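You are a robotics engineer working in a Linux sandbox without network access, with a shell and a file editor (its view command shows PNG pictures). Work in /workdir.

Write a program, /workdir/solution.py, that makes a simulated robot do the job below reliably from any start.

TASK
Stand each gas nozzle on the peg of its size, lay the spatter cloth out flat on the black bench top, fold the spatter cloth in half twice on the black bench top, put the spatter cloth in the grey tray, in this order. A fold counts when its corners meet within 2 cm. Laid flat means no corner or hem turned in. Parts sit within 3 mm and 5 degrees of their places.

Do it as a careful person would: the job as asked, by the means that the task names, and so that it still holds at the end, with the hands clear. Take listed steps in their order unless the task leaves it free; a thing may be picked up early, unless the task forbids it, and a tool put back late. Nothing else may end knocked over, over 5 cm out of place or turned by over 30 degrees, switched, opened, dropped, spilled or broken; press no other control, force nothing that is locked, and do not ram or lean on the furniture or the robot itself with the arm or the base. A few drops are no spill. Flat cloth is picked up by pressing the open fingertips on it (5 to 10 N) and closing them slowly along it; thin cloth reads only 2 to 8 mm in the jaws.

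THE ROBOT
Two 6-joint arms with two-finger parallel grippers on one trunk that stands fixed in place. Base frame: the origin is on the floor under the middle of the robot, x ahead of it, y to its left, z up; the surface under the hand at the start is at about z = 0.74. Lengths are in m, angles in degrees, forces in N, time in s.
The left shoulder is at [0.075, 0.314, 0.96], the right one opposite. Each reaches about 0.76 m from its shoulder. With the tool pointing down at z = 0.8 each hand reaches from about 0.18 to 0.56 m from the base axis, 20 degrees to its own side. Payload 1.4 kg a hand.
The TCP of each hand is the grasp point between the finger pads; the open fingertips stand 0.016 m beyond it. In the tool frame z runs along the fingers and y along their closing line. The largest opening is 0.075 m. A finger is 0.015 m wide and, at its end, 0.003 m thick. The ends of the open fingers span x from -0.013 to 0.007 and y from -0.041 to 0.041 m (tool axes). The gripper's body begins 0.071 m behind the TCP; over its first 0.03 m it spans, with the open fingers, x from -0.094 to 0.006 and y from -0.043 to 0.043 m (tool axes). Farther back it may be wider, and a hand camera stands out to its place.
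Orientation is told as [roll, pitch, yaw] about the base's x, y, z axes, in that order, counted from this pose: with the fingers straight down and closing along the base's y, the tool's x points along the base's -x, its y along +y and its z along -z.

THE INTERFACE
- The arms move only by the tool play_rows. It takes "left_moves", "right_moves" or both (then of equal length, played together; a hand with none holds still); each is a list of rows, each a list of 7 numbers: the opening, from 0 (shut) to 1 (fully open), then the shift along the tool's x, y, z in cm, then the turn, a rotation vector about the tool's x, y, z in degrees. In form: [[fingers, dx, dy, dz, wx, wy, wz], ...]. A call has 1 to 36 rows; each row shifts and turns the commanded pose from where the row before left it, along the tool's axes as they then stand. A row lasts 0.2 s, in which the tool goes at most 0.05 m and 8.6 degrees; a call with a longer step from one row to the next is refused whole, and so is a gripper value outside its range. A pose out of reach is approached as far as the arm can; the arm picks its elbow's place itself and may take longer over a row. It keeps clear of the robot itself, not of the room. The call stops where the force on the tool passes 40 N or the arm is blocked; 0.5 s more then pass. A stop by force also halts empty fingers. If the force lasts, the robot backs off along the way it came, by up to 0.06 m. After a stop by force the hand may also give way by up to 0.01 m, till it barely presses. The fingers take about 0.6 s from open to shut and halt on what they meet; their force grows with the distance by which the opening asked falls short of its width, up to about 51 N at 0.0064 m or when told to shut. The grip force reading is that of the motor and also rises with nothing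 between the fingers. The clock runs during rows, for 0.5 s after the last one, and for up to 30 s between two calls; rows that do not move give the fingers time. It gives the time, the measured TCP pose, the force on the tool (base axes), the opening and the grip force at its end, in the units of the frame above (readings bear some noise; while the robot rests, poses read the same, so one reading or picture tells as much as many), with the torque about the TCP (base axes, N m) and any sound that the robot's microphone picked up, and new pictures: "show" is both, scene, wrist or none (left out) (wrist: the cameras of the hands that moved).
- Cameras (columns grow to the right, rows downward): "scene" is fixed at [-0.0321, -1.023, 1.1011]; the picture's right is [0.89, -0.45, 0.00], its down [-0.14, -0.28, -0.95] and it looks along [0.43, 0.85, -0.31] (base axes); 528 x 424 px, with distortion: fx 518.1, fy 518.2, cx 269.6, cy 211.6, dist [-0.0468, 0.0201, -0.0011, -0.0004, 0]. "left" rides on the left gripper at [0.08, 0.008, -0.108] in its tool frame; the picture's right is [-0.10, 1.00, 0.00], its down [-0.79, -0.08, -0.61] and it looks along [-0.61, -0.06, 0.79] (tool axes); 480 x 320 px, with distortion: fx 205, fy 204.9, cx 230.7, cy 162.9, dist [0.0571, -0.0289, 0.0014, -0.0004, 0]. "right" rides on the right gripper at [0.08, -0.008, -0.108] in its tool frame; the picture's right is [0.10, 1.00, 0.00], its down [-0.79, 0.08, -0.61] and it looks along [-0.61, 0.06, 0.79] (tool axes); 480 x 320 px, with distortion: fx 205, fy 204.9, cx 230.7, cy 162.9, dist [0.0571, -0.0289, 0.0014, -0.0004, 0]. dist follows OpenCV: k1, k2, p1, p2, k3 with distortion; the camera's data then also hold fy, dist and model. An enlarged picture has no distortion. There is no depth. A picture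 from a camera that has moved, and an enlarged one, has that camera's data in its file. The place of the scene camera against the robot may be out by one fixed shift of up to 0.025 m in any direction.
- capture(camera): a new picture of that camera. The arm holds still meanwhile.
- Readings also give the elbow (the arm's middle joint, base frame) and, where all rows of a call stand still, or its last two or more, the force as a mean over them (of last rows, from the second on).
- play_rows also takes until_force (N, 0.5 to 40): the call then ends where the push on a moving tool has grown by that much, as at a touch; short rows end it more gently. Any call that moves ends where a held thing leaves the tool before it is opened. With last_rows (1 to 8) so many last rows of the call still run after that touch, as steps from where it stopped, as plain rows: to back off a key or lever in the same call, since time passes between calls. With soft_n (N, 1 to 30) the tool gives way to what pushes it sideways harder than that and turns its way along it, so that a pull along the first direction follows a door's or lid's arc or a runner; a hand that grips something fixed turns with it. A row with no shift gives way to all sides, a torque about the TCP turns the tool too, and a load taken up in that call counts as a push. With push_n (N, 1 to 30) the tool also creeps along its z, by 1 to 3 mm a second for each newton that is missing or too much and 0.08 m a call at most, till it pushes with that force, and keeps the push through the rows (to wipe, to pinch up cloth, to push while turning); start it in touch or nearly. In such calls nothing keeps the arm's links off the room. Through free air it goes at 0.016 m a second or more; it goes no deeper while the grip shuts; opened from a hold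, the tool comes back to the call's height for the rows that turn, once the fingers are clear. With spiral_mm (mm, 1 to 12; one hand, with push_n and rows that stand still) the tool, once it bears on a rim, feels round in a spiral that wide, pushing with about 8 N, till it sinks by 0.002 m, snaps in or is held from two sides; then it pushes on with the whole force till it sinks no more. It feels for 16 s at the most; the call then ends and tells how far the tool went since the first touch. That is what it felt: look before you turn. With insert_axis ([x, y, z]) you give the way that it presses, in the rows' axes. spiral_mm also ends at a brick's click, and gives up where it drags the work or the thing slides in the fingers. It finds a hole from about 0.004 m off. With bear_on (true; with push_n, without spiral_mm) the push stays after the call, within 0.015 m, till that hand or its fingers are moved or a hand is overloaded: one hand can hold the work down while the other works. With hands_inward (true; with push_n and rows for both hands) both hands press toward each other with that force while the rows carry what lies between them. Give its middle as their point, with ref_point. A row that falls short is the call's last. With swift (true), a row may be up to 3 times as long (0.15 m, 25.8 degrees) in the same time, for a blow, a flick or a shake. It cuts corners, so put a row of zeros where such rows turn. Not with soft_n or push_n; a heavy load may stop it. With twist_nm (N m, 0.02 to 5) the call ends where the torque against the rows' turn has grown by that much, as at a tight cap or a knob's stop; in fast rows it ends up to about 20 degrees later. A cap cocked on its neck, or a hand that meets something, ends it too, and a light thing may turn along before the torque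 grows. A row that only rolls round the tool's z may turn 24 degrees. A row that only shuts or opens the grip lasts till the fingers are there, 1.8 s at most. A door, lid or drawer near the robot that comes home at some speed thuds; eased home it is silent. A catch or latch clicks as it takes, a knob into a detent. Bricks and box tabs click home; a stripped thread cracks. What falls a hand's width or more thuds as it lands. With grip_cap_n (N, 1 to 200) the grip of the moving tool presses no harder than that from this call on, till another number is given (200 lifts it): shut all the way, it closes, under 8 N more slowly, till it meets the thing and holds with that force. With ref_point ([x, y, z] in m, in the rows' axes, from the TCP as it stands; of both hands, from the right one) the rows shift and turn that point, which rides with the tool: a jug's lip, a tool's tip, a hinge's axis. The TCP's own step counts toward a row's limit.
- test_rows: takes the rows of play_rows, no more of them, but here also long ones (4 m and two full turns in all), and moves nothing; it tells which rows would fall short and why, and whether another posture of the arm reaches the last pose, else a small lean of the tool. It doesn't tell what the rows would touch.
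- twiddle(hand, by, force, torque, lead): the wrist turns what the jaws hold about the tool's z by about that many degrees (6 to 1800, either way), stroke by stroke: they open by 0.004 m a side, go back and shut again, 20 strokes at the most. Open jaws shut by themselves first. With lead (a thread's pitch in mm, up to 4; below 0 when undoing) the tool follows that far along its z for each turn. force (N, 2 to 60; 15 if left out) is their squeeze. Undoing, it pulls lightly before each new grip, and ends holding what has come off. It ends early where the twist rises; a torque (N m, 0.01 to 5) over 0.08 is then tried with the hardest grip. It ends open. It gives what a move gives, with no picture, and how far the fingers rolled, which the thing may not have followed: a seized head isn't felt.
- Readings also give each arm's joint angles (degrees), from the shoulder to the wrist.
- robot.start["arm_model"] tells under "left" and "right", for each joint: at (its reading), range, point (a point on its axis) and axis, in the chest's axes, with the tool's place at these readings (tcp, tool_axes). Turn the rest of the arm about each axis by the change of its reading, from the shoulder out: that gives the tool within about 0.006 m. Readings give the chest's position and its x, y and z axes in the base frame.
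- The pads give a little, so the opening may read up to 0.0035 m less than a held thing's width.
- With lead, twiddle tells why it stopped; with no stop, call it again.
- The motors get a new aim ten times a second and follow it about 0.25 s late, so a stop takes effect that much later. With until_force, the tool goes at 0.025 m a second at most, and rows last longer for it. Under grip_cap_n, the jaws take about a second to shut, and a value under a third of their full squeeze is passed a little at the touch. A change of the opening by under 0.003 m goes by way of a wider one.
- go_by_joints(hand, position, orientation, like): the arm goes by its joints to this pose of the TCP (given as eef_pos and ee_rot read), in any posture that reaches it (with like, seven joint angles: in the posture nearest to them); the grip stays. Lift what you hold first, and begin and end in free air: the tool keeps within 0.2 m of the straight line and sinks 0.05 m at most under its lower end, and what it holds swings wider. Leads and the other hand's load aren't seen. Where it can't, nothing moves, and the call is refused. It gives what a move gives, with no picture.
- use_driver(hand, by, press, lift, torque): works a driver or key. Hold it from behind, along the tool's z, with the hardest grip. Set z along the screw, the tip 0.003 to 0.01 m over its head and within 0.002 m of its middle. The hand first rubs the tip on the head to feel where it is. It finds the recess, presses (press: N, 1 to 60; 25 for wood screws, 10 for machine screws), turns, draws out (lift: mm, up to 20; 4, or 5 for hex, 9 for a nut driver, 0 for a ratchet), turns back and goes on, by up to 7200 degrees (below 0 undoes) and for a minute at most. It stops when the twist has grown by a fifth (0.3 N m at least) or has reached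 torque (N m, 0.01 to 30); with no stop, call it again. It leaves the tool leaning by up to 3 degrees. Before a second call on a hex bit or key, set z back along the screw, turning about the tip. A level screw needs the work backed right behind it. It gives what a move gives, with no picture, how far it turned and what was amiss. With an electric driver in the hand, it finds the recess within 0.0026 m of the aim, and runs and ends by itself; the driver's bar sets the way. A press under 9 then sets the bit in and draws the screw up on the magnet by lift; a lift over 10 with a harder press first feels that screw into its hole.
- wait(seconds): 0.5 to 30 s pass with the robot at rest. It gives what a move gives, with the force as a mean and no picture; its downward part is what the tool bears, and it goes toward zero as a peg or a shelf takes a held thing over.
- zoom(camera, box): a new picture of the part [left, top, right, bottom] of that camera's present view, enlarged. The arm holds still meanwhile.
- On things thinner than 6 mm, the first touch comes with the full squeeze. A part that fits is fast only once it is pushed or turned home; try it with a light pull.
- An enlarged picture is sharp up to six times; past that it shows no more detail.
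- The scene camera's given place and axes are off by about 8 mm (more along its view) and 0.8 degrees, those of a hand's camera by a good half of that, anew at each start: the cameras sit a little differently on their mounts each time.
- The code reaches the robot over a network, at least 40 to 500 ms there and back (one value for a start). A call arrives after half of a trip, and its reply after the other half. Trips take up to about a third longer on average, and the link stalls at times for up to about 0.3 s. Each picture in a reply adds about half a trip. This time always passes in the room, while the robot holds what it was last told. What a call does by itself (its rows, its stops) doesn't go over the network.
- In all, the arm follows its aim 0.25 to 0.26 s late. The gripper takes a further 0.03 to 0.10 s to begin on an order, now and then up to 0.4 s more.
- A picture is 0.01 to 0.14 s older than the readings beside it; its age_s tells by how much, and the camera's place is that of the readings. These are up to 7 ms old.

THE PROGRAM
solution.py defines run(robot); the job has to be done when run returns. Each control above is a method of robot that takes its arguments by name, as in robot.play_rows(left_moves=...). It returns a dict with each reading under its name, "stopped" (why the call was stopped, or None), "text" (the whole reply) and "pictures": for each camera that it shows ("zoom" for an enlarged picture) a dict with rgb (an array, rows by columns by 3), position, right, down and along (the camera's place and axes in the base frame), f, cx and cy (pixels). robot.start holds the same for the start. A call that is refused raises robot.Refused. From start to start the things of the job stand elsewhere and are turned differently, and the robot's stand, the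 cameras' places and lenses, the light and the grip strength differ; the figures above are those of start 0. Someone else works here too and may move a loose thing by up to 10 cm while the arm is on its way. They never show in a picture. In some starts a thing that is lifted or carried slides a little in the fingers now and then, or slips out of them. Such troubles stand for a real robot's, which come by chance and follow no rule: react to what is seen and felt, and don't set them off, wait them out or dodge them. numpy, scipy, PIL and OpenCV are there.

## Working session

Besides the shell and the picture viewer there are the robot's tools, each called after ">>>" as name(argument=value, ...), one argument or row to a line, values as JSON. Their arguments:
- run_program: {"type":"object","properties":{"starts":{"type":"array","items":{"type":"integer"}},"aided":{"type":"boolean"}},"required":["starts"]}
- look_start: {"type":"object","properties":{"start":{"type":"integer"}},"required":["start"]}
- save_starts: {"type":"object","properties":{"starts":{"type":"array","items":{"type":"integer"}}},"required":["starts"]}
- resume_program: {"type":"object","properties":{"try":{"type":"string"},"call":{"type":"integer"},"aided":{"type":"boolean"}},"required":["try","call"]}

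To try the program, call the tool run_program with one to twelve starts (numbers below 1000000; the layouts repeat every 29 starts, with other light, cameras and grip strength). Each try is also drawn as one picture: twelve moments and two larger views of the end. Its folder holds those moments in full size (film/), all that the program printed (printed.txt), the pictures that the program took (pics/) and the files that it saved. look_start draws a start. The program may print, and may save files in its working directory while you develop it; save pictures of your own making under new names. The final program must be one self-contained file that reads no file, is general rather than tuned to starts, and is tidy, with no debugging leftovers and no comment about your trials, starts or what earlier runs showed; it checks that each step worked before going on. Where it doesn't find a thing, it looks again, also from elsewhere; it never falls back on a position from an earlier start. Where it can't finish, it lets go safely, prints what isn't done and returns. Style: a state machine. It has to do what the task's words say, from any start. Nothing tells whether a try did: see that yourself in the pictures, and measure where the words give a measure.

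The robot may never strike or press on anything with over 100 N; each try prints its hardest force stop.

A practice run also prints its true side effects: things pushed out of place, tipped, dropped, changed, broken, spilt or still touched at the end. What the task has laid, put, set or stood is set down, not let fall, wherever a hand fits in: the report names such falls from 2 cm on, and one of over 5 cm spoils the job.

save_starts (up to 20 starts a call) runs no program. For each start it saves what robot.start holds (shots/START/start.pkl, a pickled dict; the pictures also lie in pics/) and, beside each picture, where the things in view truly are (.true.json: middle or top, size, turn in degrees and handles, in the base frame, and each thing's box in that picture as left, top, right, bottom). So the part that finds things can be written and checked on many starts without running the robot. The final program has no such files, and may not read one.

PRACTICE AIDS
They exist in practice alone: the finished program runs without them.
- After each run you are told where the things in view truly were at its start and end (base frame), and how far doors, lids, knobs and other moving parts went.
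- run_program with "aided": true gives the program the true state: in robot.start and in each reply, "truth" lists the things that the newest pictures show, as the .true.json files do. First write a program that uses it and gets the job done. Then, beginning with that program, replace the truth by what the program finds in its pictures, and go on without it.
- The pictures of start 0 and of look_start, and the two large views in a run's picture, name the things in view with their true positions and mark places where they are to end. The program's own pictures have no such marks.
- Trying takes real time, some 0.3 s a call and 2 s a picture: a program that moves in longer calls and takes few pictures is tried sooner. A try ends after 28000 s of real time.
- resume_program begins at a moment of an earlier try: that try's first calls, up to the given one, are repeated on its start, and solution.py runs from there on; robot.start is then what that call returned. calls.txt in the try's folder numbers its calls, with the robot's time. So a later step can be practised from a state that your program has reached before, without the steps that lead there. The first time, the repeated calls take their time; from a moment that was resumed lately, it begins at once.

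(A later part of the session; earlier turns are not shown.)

View /workdir/view/a.png

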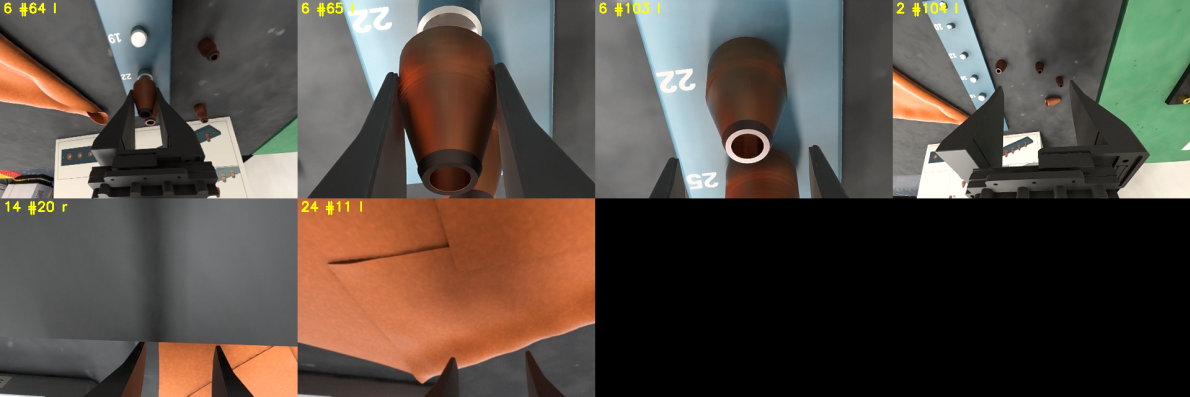

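```bash
cd /workdir; wc -l src/*.py dev/hook.py dev/ylib.py; cat src/10_head.py src/20_vision.py
```

```text
  106 src/10_head.py
  384 src/20_vision.py
  218 src/25_cloth.py
  331 src/30_arm.py
  140 src/40_hands.py
   73 src/50_survey.py
  198 src/60_nozzles.py
  323 src/70_cloth.py
   52 dev/hook.py
   79 dev/ylib.py
 1904 total
"""Stand the gas nozzles on their pegs, lay the spatter cloth flat, fold it twice
and put it in the grey tray.

Everything is found with the hand cameras. The bolted peg strip serves as the
target that tells how far each hand really lies from its readings. The job is a
state machine (class Job); each state checks its result and names the next one.
"""
import copy

import cv2
import numpy as np
from scipy.ndimage import map_coordinates
from scipy.spatial.transform import Rotation

BENCH = 0.74
UP = np.array([0.0, 0.0, 1.0])
FULL_OPENING = 0.075
TIP = 0.016  # how far the fingertips stand beyond the TCP

PLATE = np.array([0.351, 0.0727, 0.011])  # length, width, thickness of the peg strip
PEG_HEIGHT = 0.015
SIZES = (10, 13, 16, 19, 22, 25)
PEG_X = {size: (i - 2.5) * 0.053 - 0.0028 for i, size in enumerate(SIZES)}

LONG, SHORT = 0.44, 0.35  # the sides of the cloth
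TRAY_SIDE, TRAY_HEIGHT = 0.28, 0.035


class Trouble(Exception):
    """A step did not work; the state machine decides what to try next."""


# ---------------------------------------------------------------- geometry

def turn(vector):
    return cv2.Rodrigues(np.asarray(vector, float))[0]


def turn_vector(matrix):
    return Rotation.from_matrix(matrix).as_rotvec()


def from_angles(roll, pitch, yaw):
    matrix = Rotation.from_euler('xyz', [roll, pitch, yaw], degrees=True).as_matrix()
    return matrix @ np.diag([-1.0, 1.0, -1.0])


def pointing(yaw, tilt=0.0):
    """Tool axes with a level closing line and the fingers tilted forward."""
    return from_angles(0.0, -tilt, yaw)


def length(vector):
    return float(np.linalg.norm(vector))


def unit(vector):
    return np.asarray(vector, float) / (length(vector) + 1e-12)


def at(point, z):
    return np.array([point[0], point[1], z], float)


def heading(vector):
    return float(np.degrees(np.arctan2(vector[1], vector[0])))


def direction(degrees):
    return np.array([np.cos(np.radians(degrees)), np.sin(np.radians(degrees))])


def across(vector):
    return np.array([-vector[1], vector[0]])


def wrapped(degrees, period=360.0):
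    return (degrees + period / 2) % period - period / 2


def ring(radius, z, x=0.0, count=32):
    angles = np.linspace(0, 2 * np.pi, count, endpoint=False)
    return np.c_[x + radius * np.cos(angles), radius * np.sin(angles), np.full(count, z)]


def rectangle(middle, yaw, along, wide):
    """Its corners, anticlockwise from the left one at the back end."""
    ahead, left = direction(yaw) * along / 2, across(direction(yaw)) * wide / 2
    return np.asarray(middle[:2]) + np.array([left - ahead, -left - ahead, ahead - left, ahead + left])


def round_trip(corners, count=30):
    """Points all along the sides of a polygon."""
    return np.linspace(corners, np.roll(corners, -1, axis=0), count, endpoint=False).reshape(-1, 2)


def mirrored(point, origin, way):
    offset = point - origin
    return origin + 2 * (offset @ way) * way - offset


def lever(offset):
    """Maps a small shift and turn about a point to one about a point at this offset."""
    matrix = np.eye(6)
    matrix[:3, 3:] = np.cross(np.eye(3), offset).T
    return matrix


# ---------------------------------------------------------------- pictures

class View:
    """An undistorted picture with the place (p) and axes (R) of its camera."""

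    def __init__(self, picture):
        self.f = float(picture['f'])
        self.centre = np.array([picture['cx'], picture['cy']], float)
        self.p = np.array(picture['position'], float)
        axes = np.array([picture['right'], picture['down'], picture['along']]).T
        self.R = Rotation.from_matrix(axes).as_matrix()
        self.rgb = np.ascontiguousarray(picture['rgb'])
        self.size = np.array(self.rgb.shape[1::-1])
        if 'dist' in picture:
            ideal = np.array([[self.f, 0, self.centre[0]], [0, self.f, self.centre[1]], [0, 0, 1]])
            real = ideal.copy()
            real[1, 1] = picture.get('fy', self.f)
            maps = cv2.initUndistortRectifyMap(real, np.array(picture['dist'], float), None, ideal,
                                               tuple(self.size), cv2.CV_32FC1)
            self.rgb = cv2.remap(self.rgb, *maps, cv2.INTER_CUBIC, borderMode=cv2.BORDER_REPLICATE)
        red, green, blue = cv2.split(cv2.GaussianBlur(self.rgb.astype(np.float32), (0, 0), 0.8))
        warmth = (red - blue) / (red + blue + 20)
        self.light = np.log(red + green + blue + 30)
        grey = (np.abs(warmth) < 0.2) & (self.light < 6.1)
        self.warmth = warmth - (np.median(warmth[grey]) if grey.sum() > 2000 else 0.0)
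        self.redness = (red - green) / (red + green + 20)
        self.hidden = np.zeros(self.light.shape, np.uint8)

    def local(self, points):
        return (np.atleast_2d(points) - self.p) @ self.R

    def flatten(self, local):
        return self.f * local[:, :2] / np.maximum(local[:, 2:], 1e-3) + self.centre

    def pixels(self, points):
        return self.flatten(self.local(points))

    def on_plane(self, pixels, z):
        pixels = np.atleast_2d(pixels)
        rays = np.c_[(pixels - self.centre) / self.f, np.ones(len(pixels))] @ self.R.T
        return self.p + rays * (z - self.p[2]) / np.minimum(rays[:, 2:], -1e-3)

    def shows(self, points, margin=2):
        pixels = self.pixels(points)
        inside = ((pixels >= margin) & (pixels < self.size - 1 - margin)).all(1)
        cells = pixels[inside].round().astype(int)
        inside[inside] = self.hidden[cells[:, 1], cells[:, 0]] == 0
        return inside

    def hide(self, body):
        """Marks what a convex body covers."""
        ahead = body[self.local(body)[:, 2] > 0.005]
        if len(ahead) > 2:
            pixels = np.clip(self.pixels(ahead), -20000, 20000).round().astype(np.int32)
            cv2.fillConvexPoly(self.hidden, cv2.convexHull(pixels), 1)

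    def pale(self):
        """How much lighter than the bench top each pixel is, and which ones have no colour."""
        plain = (np.abs(self.warmth) < 0.07) & (self.hidden == 0)
        bench = np.percentile(self.light[plain], 35) if plain.any() else np.inf
        return self.light - bench, plain

    def from_above(self, image, grid, z):
        """The image on a level plane, and where on that plane it is really seen."""
        points = grid.points(z)
        pixels = self.pixels(points).astype(np.float32).reshape(*grid.shape, 2)
        return (cv2.remap(image, pixels, None, cv2.INTER_LINEAR),
                self.shows(points).reshape(grid.shape))


class Grid:
    """A map of the bench: rows run along x, columns along y."""

    def __init__(self, low, high, step):
        self.low, self.step = np.array(low[:2], float), step
        self.shape = tuple(np.ceil((np.array(high[:2]) - self.low) / step).astype(int))

    def points(self, z):
        cells = np.indices(self.shape).reshape(2, -1).T
        return np.c_[self.place(cells), np.full(len(cells), z)]

    def place(self, cells):
        return self.low + np.asarray(cells) * self.step

    def cell(self, places):
        return (np.asarray(places)[..., :2] - self.low) / self.step


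def best_box(view, votes, grid, z, size, yaws):
    """Match, place and yaw of the level rectangle with the most votes inside and least around."""
    votes, seen = view.from_above(votes.astype(np.float32), grid, z)
    reach = int((length(size[:2]) / 2 + 0.03) / grid.step)
    offsets = np.stack(np.mgrid[-reach:reach + 1, -reach:reach + 1], -1) * grid.step
    matches = []
    for yaw in yaws:
        beyond = np.maximum(np.abs(offsets @ direction(yaw)) - size[0] / 2,
                            np.abs(offsets @ across(direction(yaw))) - size[1] / 2)
        inside, rim = beyond < 0, (beyond >= 0) & (beyond < 0.02)
        kernel = (inside / inside.sum() - rim / rim.sum()).astype(np.float32)
        match = cv2.filter2D(votes * seen, -1, kernel, borderType=cv2.BORDER_CONSTANT)
        matches.append((match.max(), grid.place(np.unravel_index(match.argmax(), grid.shape)), yaw))
    return max(matches, key=lambda found: found[0])


def outline(view, vertices, R, t, gap):
    """Points along the outline of a convex body, with their outward normals in the picture."""
    local = vertices @ R.T + t
    ahead = local[:, 2] > 0.03
    if ahead.sum() < 3:
        return np.zeros((0, 3)), np.zeros((0, 2))
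    vertices, local = vertices[ahead], local[ahead]
    pixels = view.flatten(local)
    first = cv2.convexHull(pixels.astype(np.float32), returnPoints=False).ravel()
    second = np.roll(first, -1)
    sides = pixels[second] - pixels[first]
    lengths = np.linalg.norm(sides, axis=1) + 1e-9
    ends = np.r_[0, np.cumsum(lengths)]
    along = np.arange(0, ends[-1], gap)
    side = np.searchsorted(ends, along, 'right') - 1
    share = (along - ends[side]) / lengths[side]
    near, far = local[first[side], 2], local[second[side], 2]
    share = (share * near / (share * near + (1 - share) * far))[:, None]
    points = vertices[first[side]] * (1 - share) + vertices[second[side]] * share
    return points, sides[side][:, ::-1] * [1, -1] / lengths[side, None]


def seek_edges(image, pixels, normals, reach, least):
    """The steepest fall of the image along each normal, and whether it is a real edge."""
    steps = np.arange(-reach - 1, reach + 1.01, 0.5)
    line = pixels[:, None] + steps[None, :, None] * normals[:, None]
    values = map_coordinates(image, [line[..., 1], line[..., 0]], order=1, mode='nearest')
    fall = -2 * np.gradient(values, axis=1)
    best = np.argmax(fall[:, 2:-2] * (1 - 0.3 * (steps[2:-2] / reach) ** 2), axis=1) + 2
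    before, peak, after = (fall[np.arange(len(best)), best + k] for k in (-1, 0, 1))
    fine = np.clip((before - after) / (2 * (before - 2 * peak + after) - 1e-9), -1, 1)
    return pixels + (steps[best] + fine / 2)[:, None] * normals, peak > least


def robust_steps(misfit, x, sigma, scale):
    """Gauss-Newton steps with a prior at zero; also gives the information in the data."""
    for _ in range(2):
        errors = misfit(x)
        slopes = np.array([(misfit(x + 1e-5 * e) - errors) / 1e-5 for e in np.eye(len(x))])
        weighted = slopes / (scale ** 2 + errors ** 2) / 8
        information = weighted @ slopes.T
        x = x - np.linalg.solve(information + np.diag(sigma ** -2.0),
                                weighted @ errors + x / sigma ** 2)
    return x, information


class Fit:
    """Pulls a model onto the edges of a picture.

    parts: (vertices, image, least edge, gap in pixels, top of the usable outline) each;
    placing(x) gives the model's turn and shift in the camera's axes.
    """

    def __init__(self, view, parts, placing, sigma, reaches, x=None):
        sigma = np.array(sigma, float)
        self.x = np.zeros(len(sigma)) if x is None else x
        self.information = np.zeros((len(sigma),) * 2)
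        self.hits, self.share, self.part_hits, self.spread = 0, 0.0, np.zeros(len(parts)), np.inf
        for reach in reaches:
            R, t = placing(self.x)
            found = [self.edges(view, part, R, t, reach) for part in parts]
            points, normals, edges, real = (np.concatenate(column) for column in zip(*found))
            if real.sum() < 6:
                return

            def misfit(x, use=real):
                R, t = placing(x)
                return ((view.flatten(points[use] @ R.T + t) - edges[use]) * normals[use]).sum(1)

            self.x, self.information = robust_steps(misfit, self.x, sigma, max(0.5, reach / 5))
        errors = np.abs(misfit(self.x, slice(None)))
        close = real & (errors < 0.7 + view.f / 1200)
        self.hits, self.share = int(close.sum()), float(close.mean())
        self.spread = float(np.where(real, np.minimum(errors, reach), reach).mean())
        borders = np.cumsum([len(part[0]) for part in found])[:-1]
        self.part_hits = np.array([part.sum() for part in np.split(close, borders)])

    @staticmethod
    def edges(view, part, R, t, reach):
        vertices, image, least, gap, top = part
        points, normals = outline(view, vertices, R, t, gap)
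        local = points @ R.T + t
        keep = view.shows(local @ view.R.T + view.p) & (points[:, 2] <= top)
        if not keep.any():
            return np.zeros((0, 3)), np.zeros((0, 2)), np.zeros((0, 2)), np.zeros(0, bool)
        edges, real = seek_edges(image, view.flatten(local[keep]), normals[keep], reach, least)
        return points[keep], normals[keep], edges, real


# ---------------------------------------------------------------- the fingers in the picture

def finger_outline(opening):
    """Points on the outline of both fingertips and the way it runs there (tool axes)."""
    corners = np.array([[0.0065, 0.0063, -0.008], [0.0065, 0.0023, 0.014], [0.0065, 0, 0.014],
                        [-0.005, 0, 0.014], [-0.0248, 0, -0.011]]) + [0, opening / 2, 0]
    points, ways = [], []
    for side in (-1, 1):
        chain = corners * [1, side, 1]
        for start, end, count in zip(chain, chain[1:], (10, 3, 5, 8)):
            points += [start + (k + 0.5) / count * (end - start) for k in range(count)]
            ways += [(end - start) * side] * count
    return np.array(points), np.array(ways)


def finger_shift(view, light, R, t, opening):
    """How far the fingers lie from where the camera's nominal mount would put them."""
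    points, ways = finger_outline(opening)

    def pixels(points):
        return view.flatten(points @ R.T + t)

    runs = pixels(points + 0.01 * ways) - pixels(points)
    normals = runs[:, ::-1] * [-1, 1] / np.linalg.norm(runs, axis=1)[:, None]
    down, right = np.gradient(light)
    trials = np.mgrid[-14:15, -14:15, -14:15:2].reshape(3, -1).T / 1000
    cells = pixels((points + trials[:, None]).reshape(-1, 3)).round().astype(int)
    columns, rows = cells.reshape(len(trials), -1, 2).transpose(2, 0, 1)
    rise = right[rows, columns] * normals[:, 0] + down[rows, columns] * normals[:, 1]
    shift = trials[np.clip(rise, -0.05, 0.12).sum(1).argmax()]
    for _ in range(3):
        edges, real = seek_edges(-light, pixels(points + shift), normals, 2, 0.02)

        def misfit(x):
            return ((pixels(points + x) - edges) * normals).sum(1)[real]

        shift, _ = robust_steps(misfit, shift, np.full(3, 0.005), 0.2)
    return shift, (np.abs(misfit(shift)) < 0.6).sum() / len(points)


def gripper_bodies(opening):
    """Convex pieces that cover the fingers and the gripper's body (tool axes)."""
    lower = np.array([[0.007, 0, 0.016], [0.007, 0.003, 0.016], [-0.007, 0, 0.016],
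                      [0.007, 0.008, -0.012], [-0.028, 0, -0.012], [-0.028, 0.004, -0.012]])
    upper = np.array([[0.008, 0, -0.06], [0.008, 0.029, -0.06], [-0.075, 0, -0.06],
                      [-0.075, 0.012, -0.06], [0.006, 0.022, -0.08], [-0.09, 0, -0.075]])
    pieces = [lower, np.vstack([lower[3:], [[0.007, 0, -0.012]], upper])]
    body = np.array([[x, y, z] for x in (-0.094, 0.008) for y in (-0.05, 0.05)
                     for z in (-0.068, -0.1)])
    return [(piece + [0, opening / 2, 0]) * [1, side, 1]
            for piece in pieces for side in (-1, 1)] + [body]


def gripper_points(opening):
    """Points all through the fingers, the gripper's body and its camera (tool axes)."""
    camera = np.array([[x, y, z] for x in (0.03, 0.105) for y in (-0.03, 0.03)
                       for z in (-0.09, -0.135)])
    return np.vstack([np.linspace(body[:, None], body[None], 7).reshape(-1, 3)
                      for body in gripper_bodies(opening) + [camera]])


# ---------------------------------------------------------------- the peg strip

PLATE_BODY = np.array([[x, y, z] for x in np.linspace(-PLATE[0] / 2, PLATE[0] / 2, 36)
                       for y in (-PLATE[1] / 2, PLATE[1] / 2) for z in (0, PLATE[2])])
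PEG_HEADS = [np.vstack([ring(size / 2000 - 0.00035, PLATE[2] + PEG_HEIGHT - 0.0019, x),
                        ring(size / 2000 - 0.00125, PLATE[2] + PEG_HEIGHT, x)])
             for size, x in PEG_X.items()]


class Strip:
    """Where the peg strip lies; its own x runs from the smallest peg to the largest."""

    def __init__(self, x, y, yaw):
        self.pose = np.array([x, y, yaw])
        self.p, self.R = np.array([x, y, BENCH]), turn(UP * yaw)

    def point(self, x, y=0.0, z=0.0):
        return self.p + self.R @ [x, y, z]

    def seat(self, size):
        return self.point(PEG_X[size], 0.0, PLATE[2])

    def space(self):
        """Points round the strip with the nozzles on it."""
        return np.array([self.point(x, y * wide, z) for x in np.linspace(-0.16, 0.16, 17)
                         for y in (-1, 1) for wide, z in ((0.022, PLATE[2]), (0.014, 0.06))])

    def covers(self, point, margin=0.0):
        return bool((np.abs((point - self.p) @ self.R)[:2] < PLATE[:2] / 2 + margin).all())

    def fit(self, view, sigma, reaches, x=None):
        """Fits the correction of the camera's pose that puts the strip on its picture."""
        view = copy.copy(view)
        brown = cv2.dilate((view.warmth > 0.22).astype(np.uint8), np.ones((7, 7)))
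        view.hidden = view.hidden | brown
        parts = [(PLATE_BODY, -view.warmth, 0.012, 8, 1.0)]
        parts += [(head, view.warmth, 0.012, 3, 1.0) for head in PEG_HEADS]

        def placing(x):
            back = (turn(x[3:]) @ view.R).T
            return back @ self.R, back @ (self.p - view.p - x[:3])

        return Fit(view, parts, placing, np.repeat(sigma, 3), reaches, x)

    def search(self, view, sigma):
        """Like fit, for a camera whose pose may be degrees out."""
        starts = [np.r_[0, 0, 0, x, y, 0] * sigma[1] for x in (-1, 0, 1) for y in (-1, 0, 1)]
        fits = [self.fit(view, sigma, (14, 9, 6, 4, 2), x) for x in starts]
        return max(fits, key=lambda fit: fit.hits)


def spot_strip(view):
    """A rough place of the strip: the best match of a blue bar in the view from above."""
    grid = Grid(view.p[:2] - 0.55, view.p[:2] + 0.55, 0.005)
    blue = (view.warmth < -0.06) & (view.redness < -0.04) & (view.light > 5.0)
    votes = blue - 0.3 * (np.abs(view.warmth) < 0.06)
    match, place, yaw = best_box(view, votes, grid, BENCH + PLATE[2], PLATE, range(-90, 90, 6))
    return Strip(*place, np.radians(yaw)) if match > 0.3 else None


# ---------------------------------------------------------------- nozzles

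def nozzle_radius(size):
    return size / 2000 + 0.0033


def nozzle_height(size):
    return 0.024 + 0.0009 * size


def nozzle_rings(size):
    """Foot, shoulder, neck and mouth of a nozzle, and the bore in its mouth."""
    radius, height = nozzle_radius(size), nozzle_height(size)
    neck = 0.48 * radius + 0.0015
    body = np.vstack([ring(radius - 0.0004, 0.0), ring(radius, 0.39 * height),
                      ring(neck, height - 0.003), ring(neck - 0.0009, height)])
    return body, ring(0.342 * radius, height)


class Nozzle:
    """A nozzle as fitted to a picture: the middle of its foot (p) and its axis."""

    def __init__(self, view, size, p, axis, sigma, reaches):
        body, bore = nozzle_rings(size)
        parts = [(body, view.warmth, 0.02, 2.5, nozzle_height(size) - 0.0035)]
        if unit(view.p - p) @ axis > 0.25:
            parts.append((bore, -view.light, 0.06, 2.5, 1.0))
        axes = Rotation.align_vectors([axis], [UP])[0].as_matrix()
        middle = UP * nozzle_height(size) / 2
        centre = p + axes @ middle

        def placing(x):
            R = turn(x[3:]) @ axes
            return view.R.T @ R, view.R.T @ (centre + x[:3] - R @ middle - view.p)

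        fit = Fit(view, parts, placing, sigma, reaches)
        self.size, self.axis = size, turn(fit.x[3:]) @ axis
        self.centre = centre + fit.x[:3]
        self.p = self.centre - self.axis * middle[2]
        self.share, self.hits, self.spread = fit.share, fit.hits, fit.spread

    @property
    def fits(self):
        return self.share > 0.55 and self.hits > 25


def brown_spots(view, z=BENCH):
    """Places where something of a nozzle's colour and bulk is seen."""
    brown = (view.warmth > 0.12) & (view.redness > 0.06) & (view.hidden == 0)
    brown = cv2.morphologyEx(brown.astype(np.uint8), cv2.MORPH_OPEN, np.ones((3, 3)))
    count, labels, boxes, middles = cv2.connectedComponentsWithStats(brown)
    spots = []
    for k in range(1, count):
        place = view.on_plane(middles[k], z + 0.015)[0]
        area = boxes[k, 4] * (view.local(place)[0, 2] / view.f) ** 2
        if length(place - view.p) < 0.55 and 0.00006 < area < 0.0035:
            if np.median(view.light[labels == k]) < 5.9:
                spots.append(place)
    return spots


def standing_nozzle(view, place, z=BENCH, sizes=SIZES):
    """The best fit of an upright nozzle near this place."""
    reach = np.clip(0.007 * view.f / length(place - view.p), 4, 30)
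    sigma = [0.01, 0.01, 0.001, 0.005, 0.005, 0.005]
    reaches = (reach, reach * 0.6, max(2.5, reach * 0.3), 2.5)
    return max((Nozzle(view, size, at(place, z), UP, sigma, reaches) for size in sizes),
               key=lambda nozzle: nozzle.hits * nozzle.share)
```

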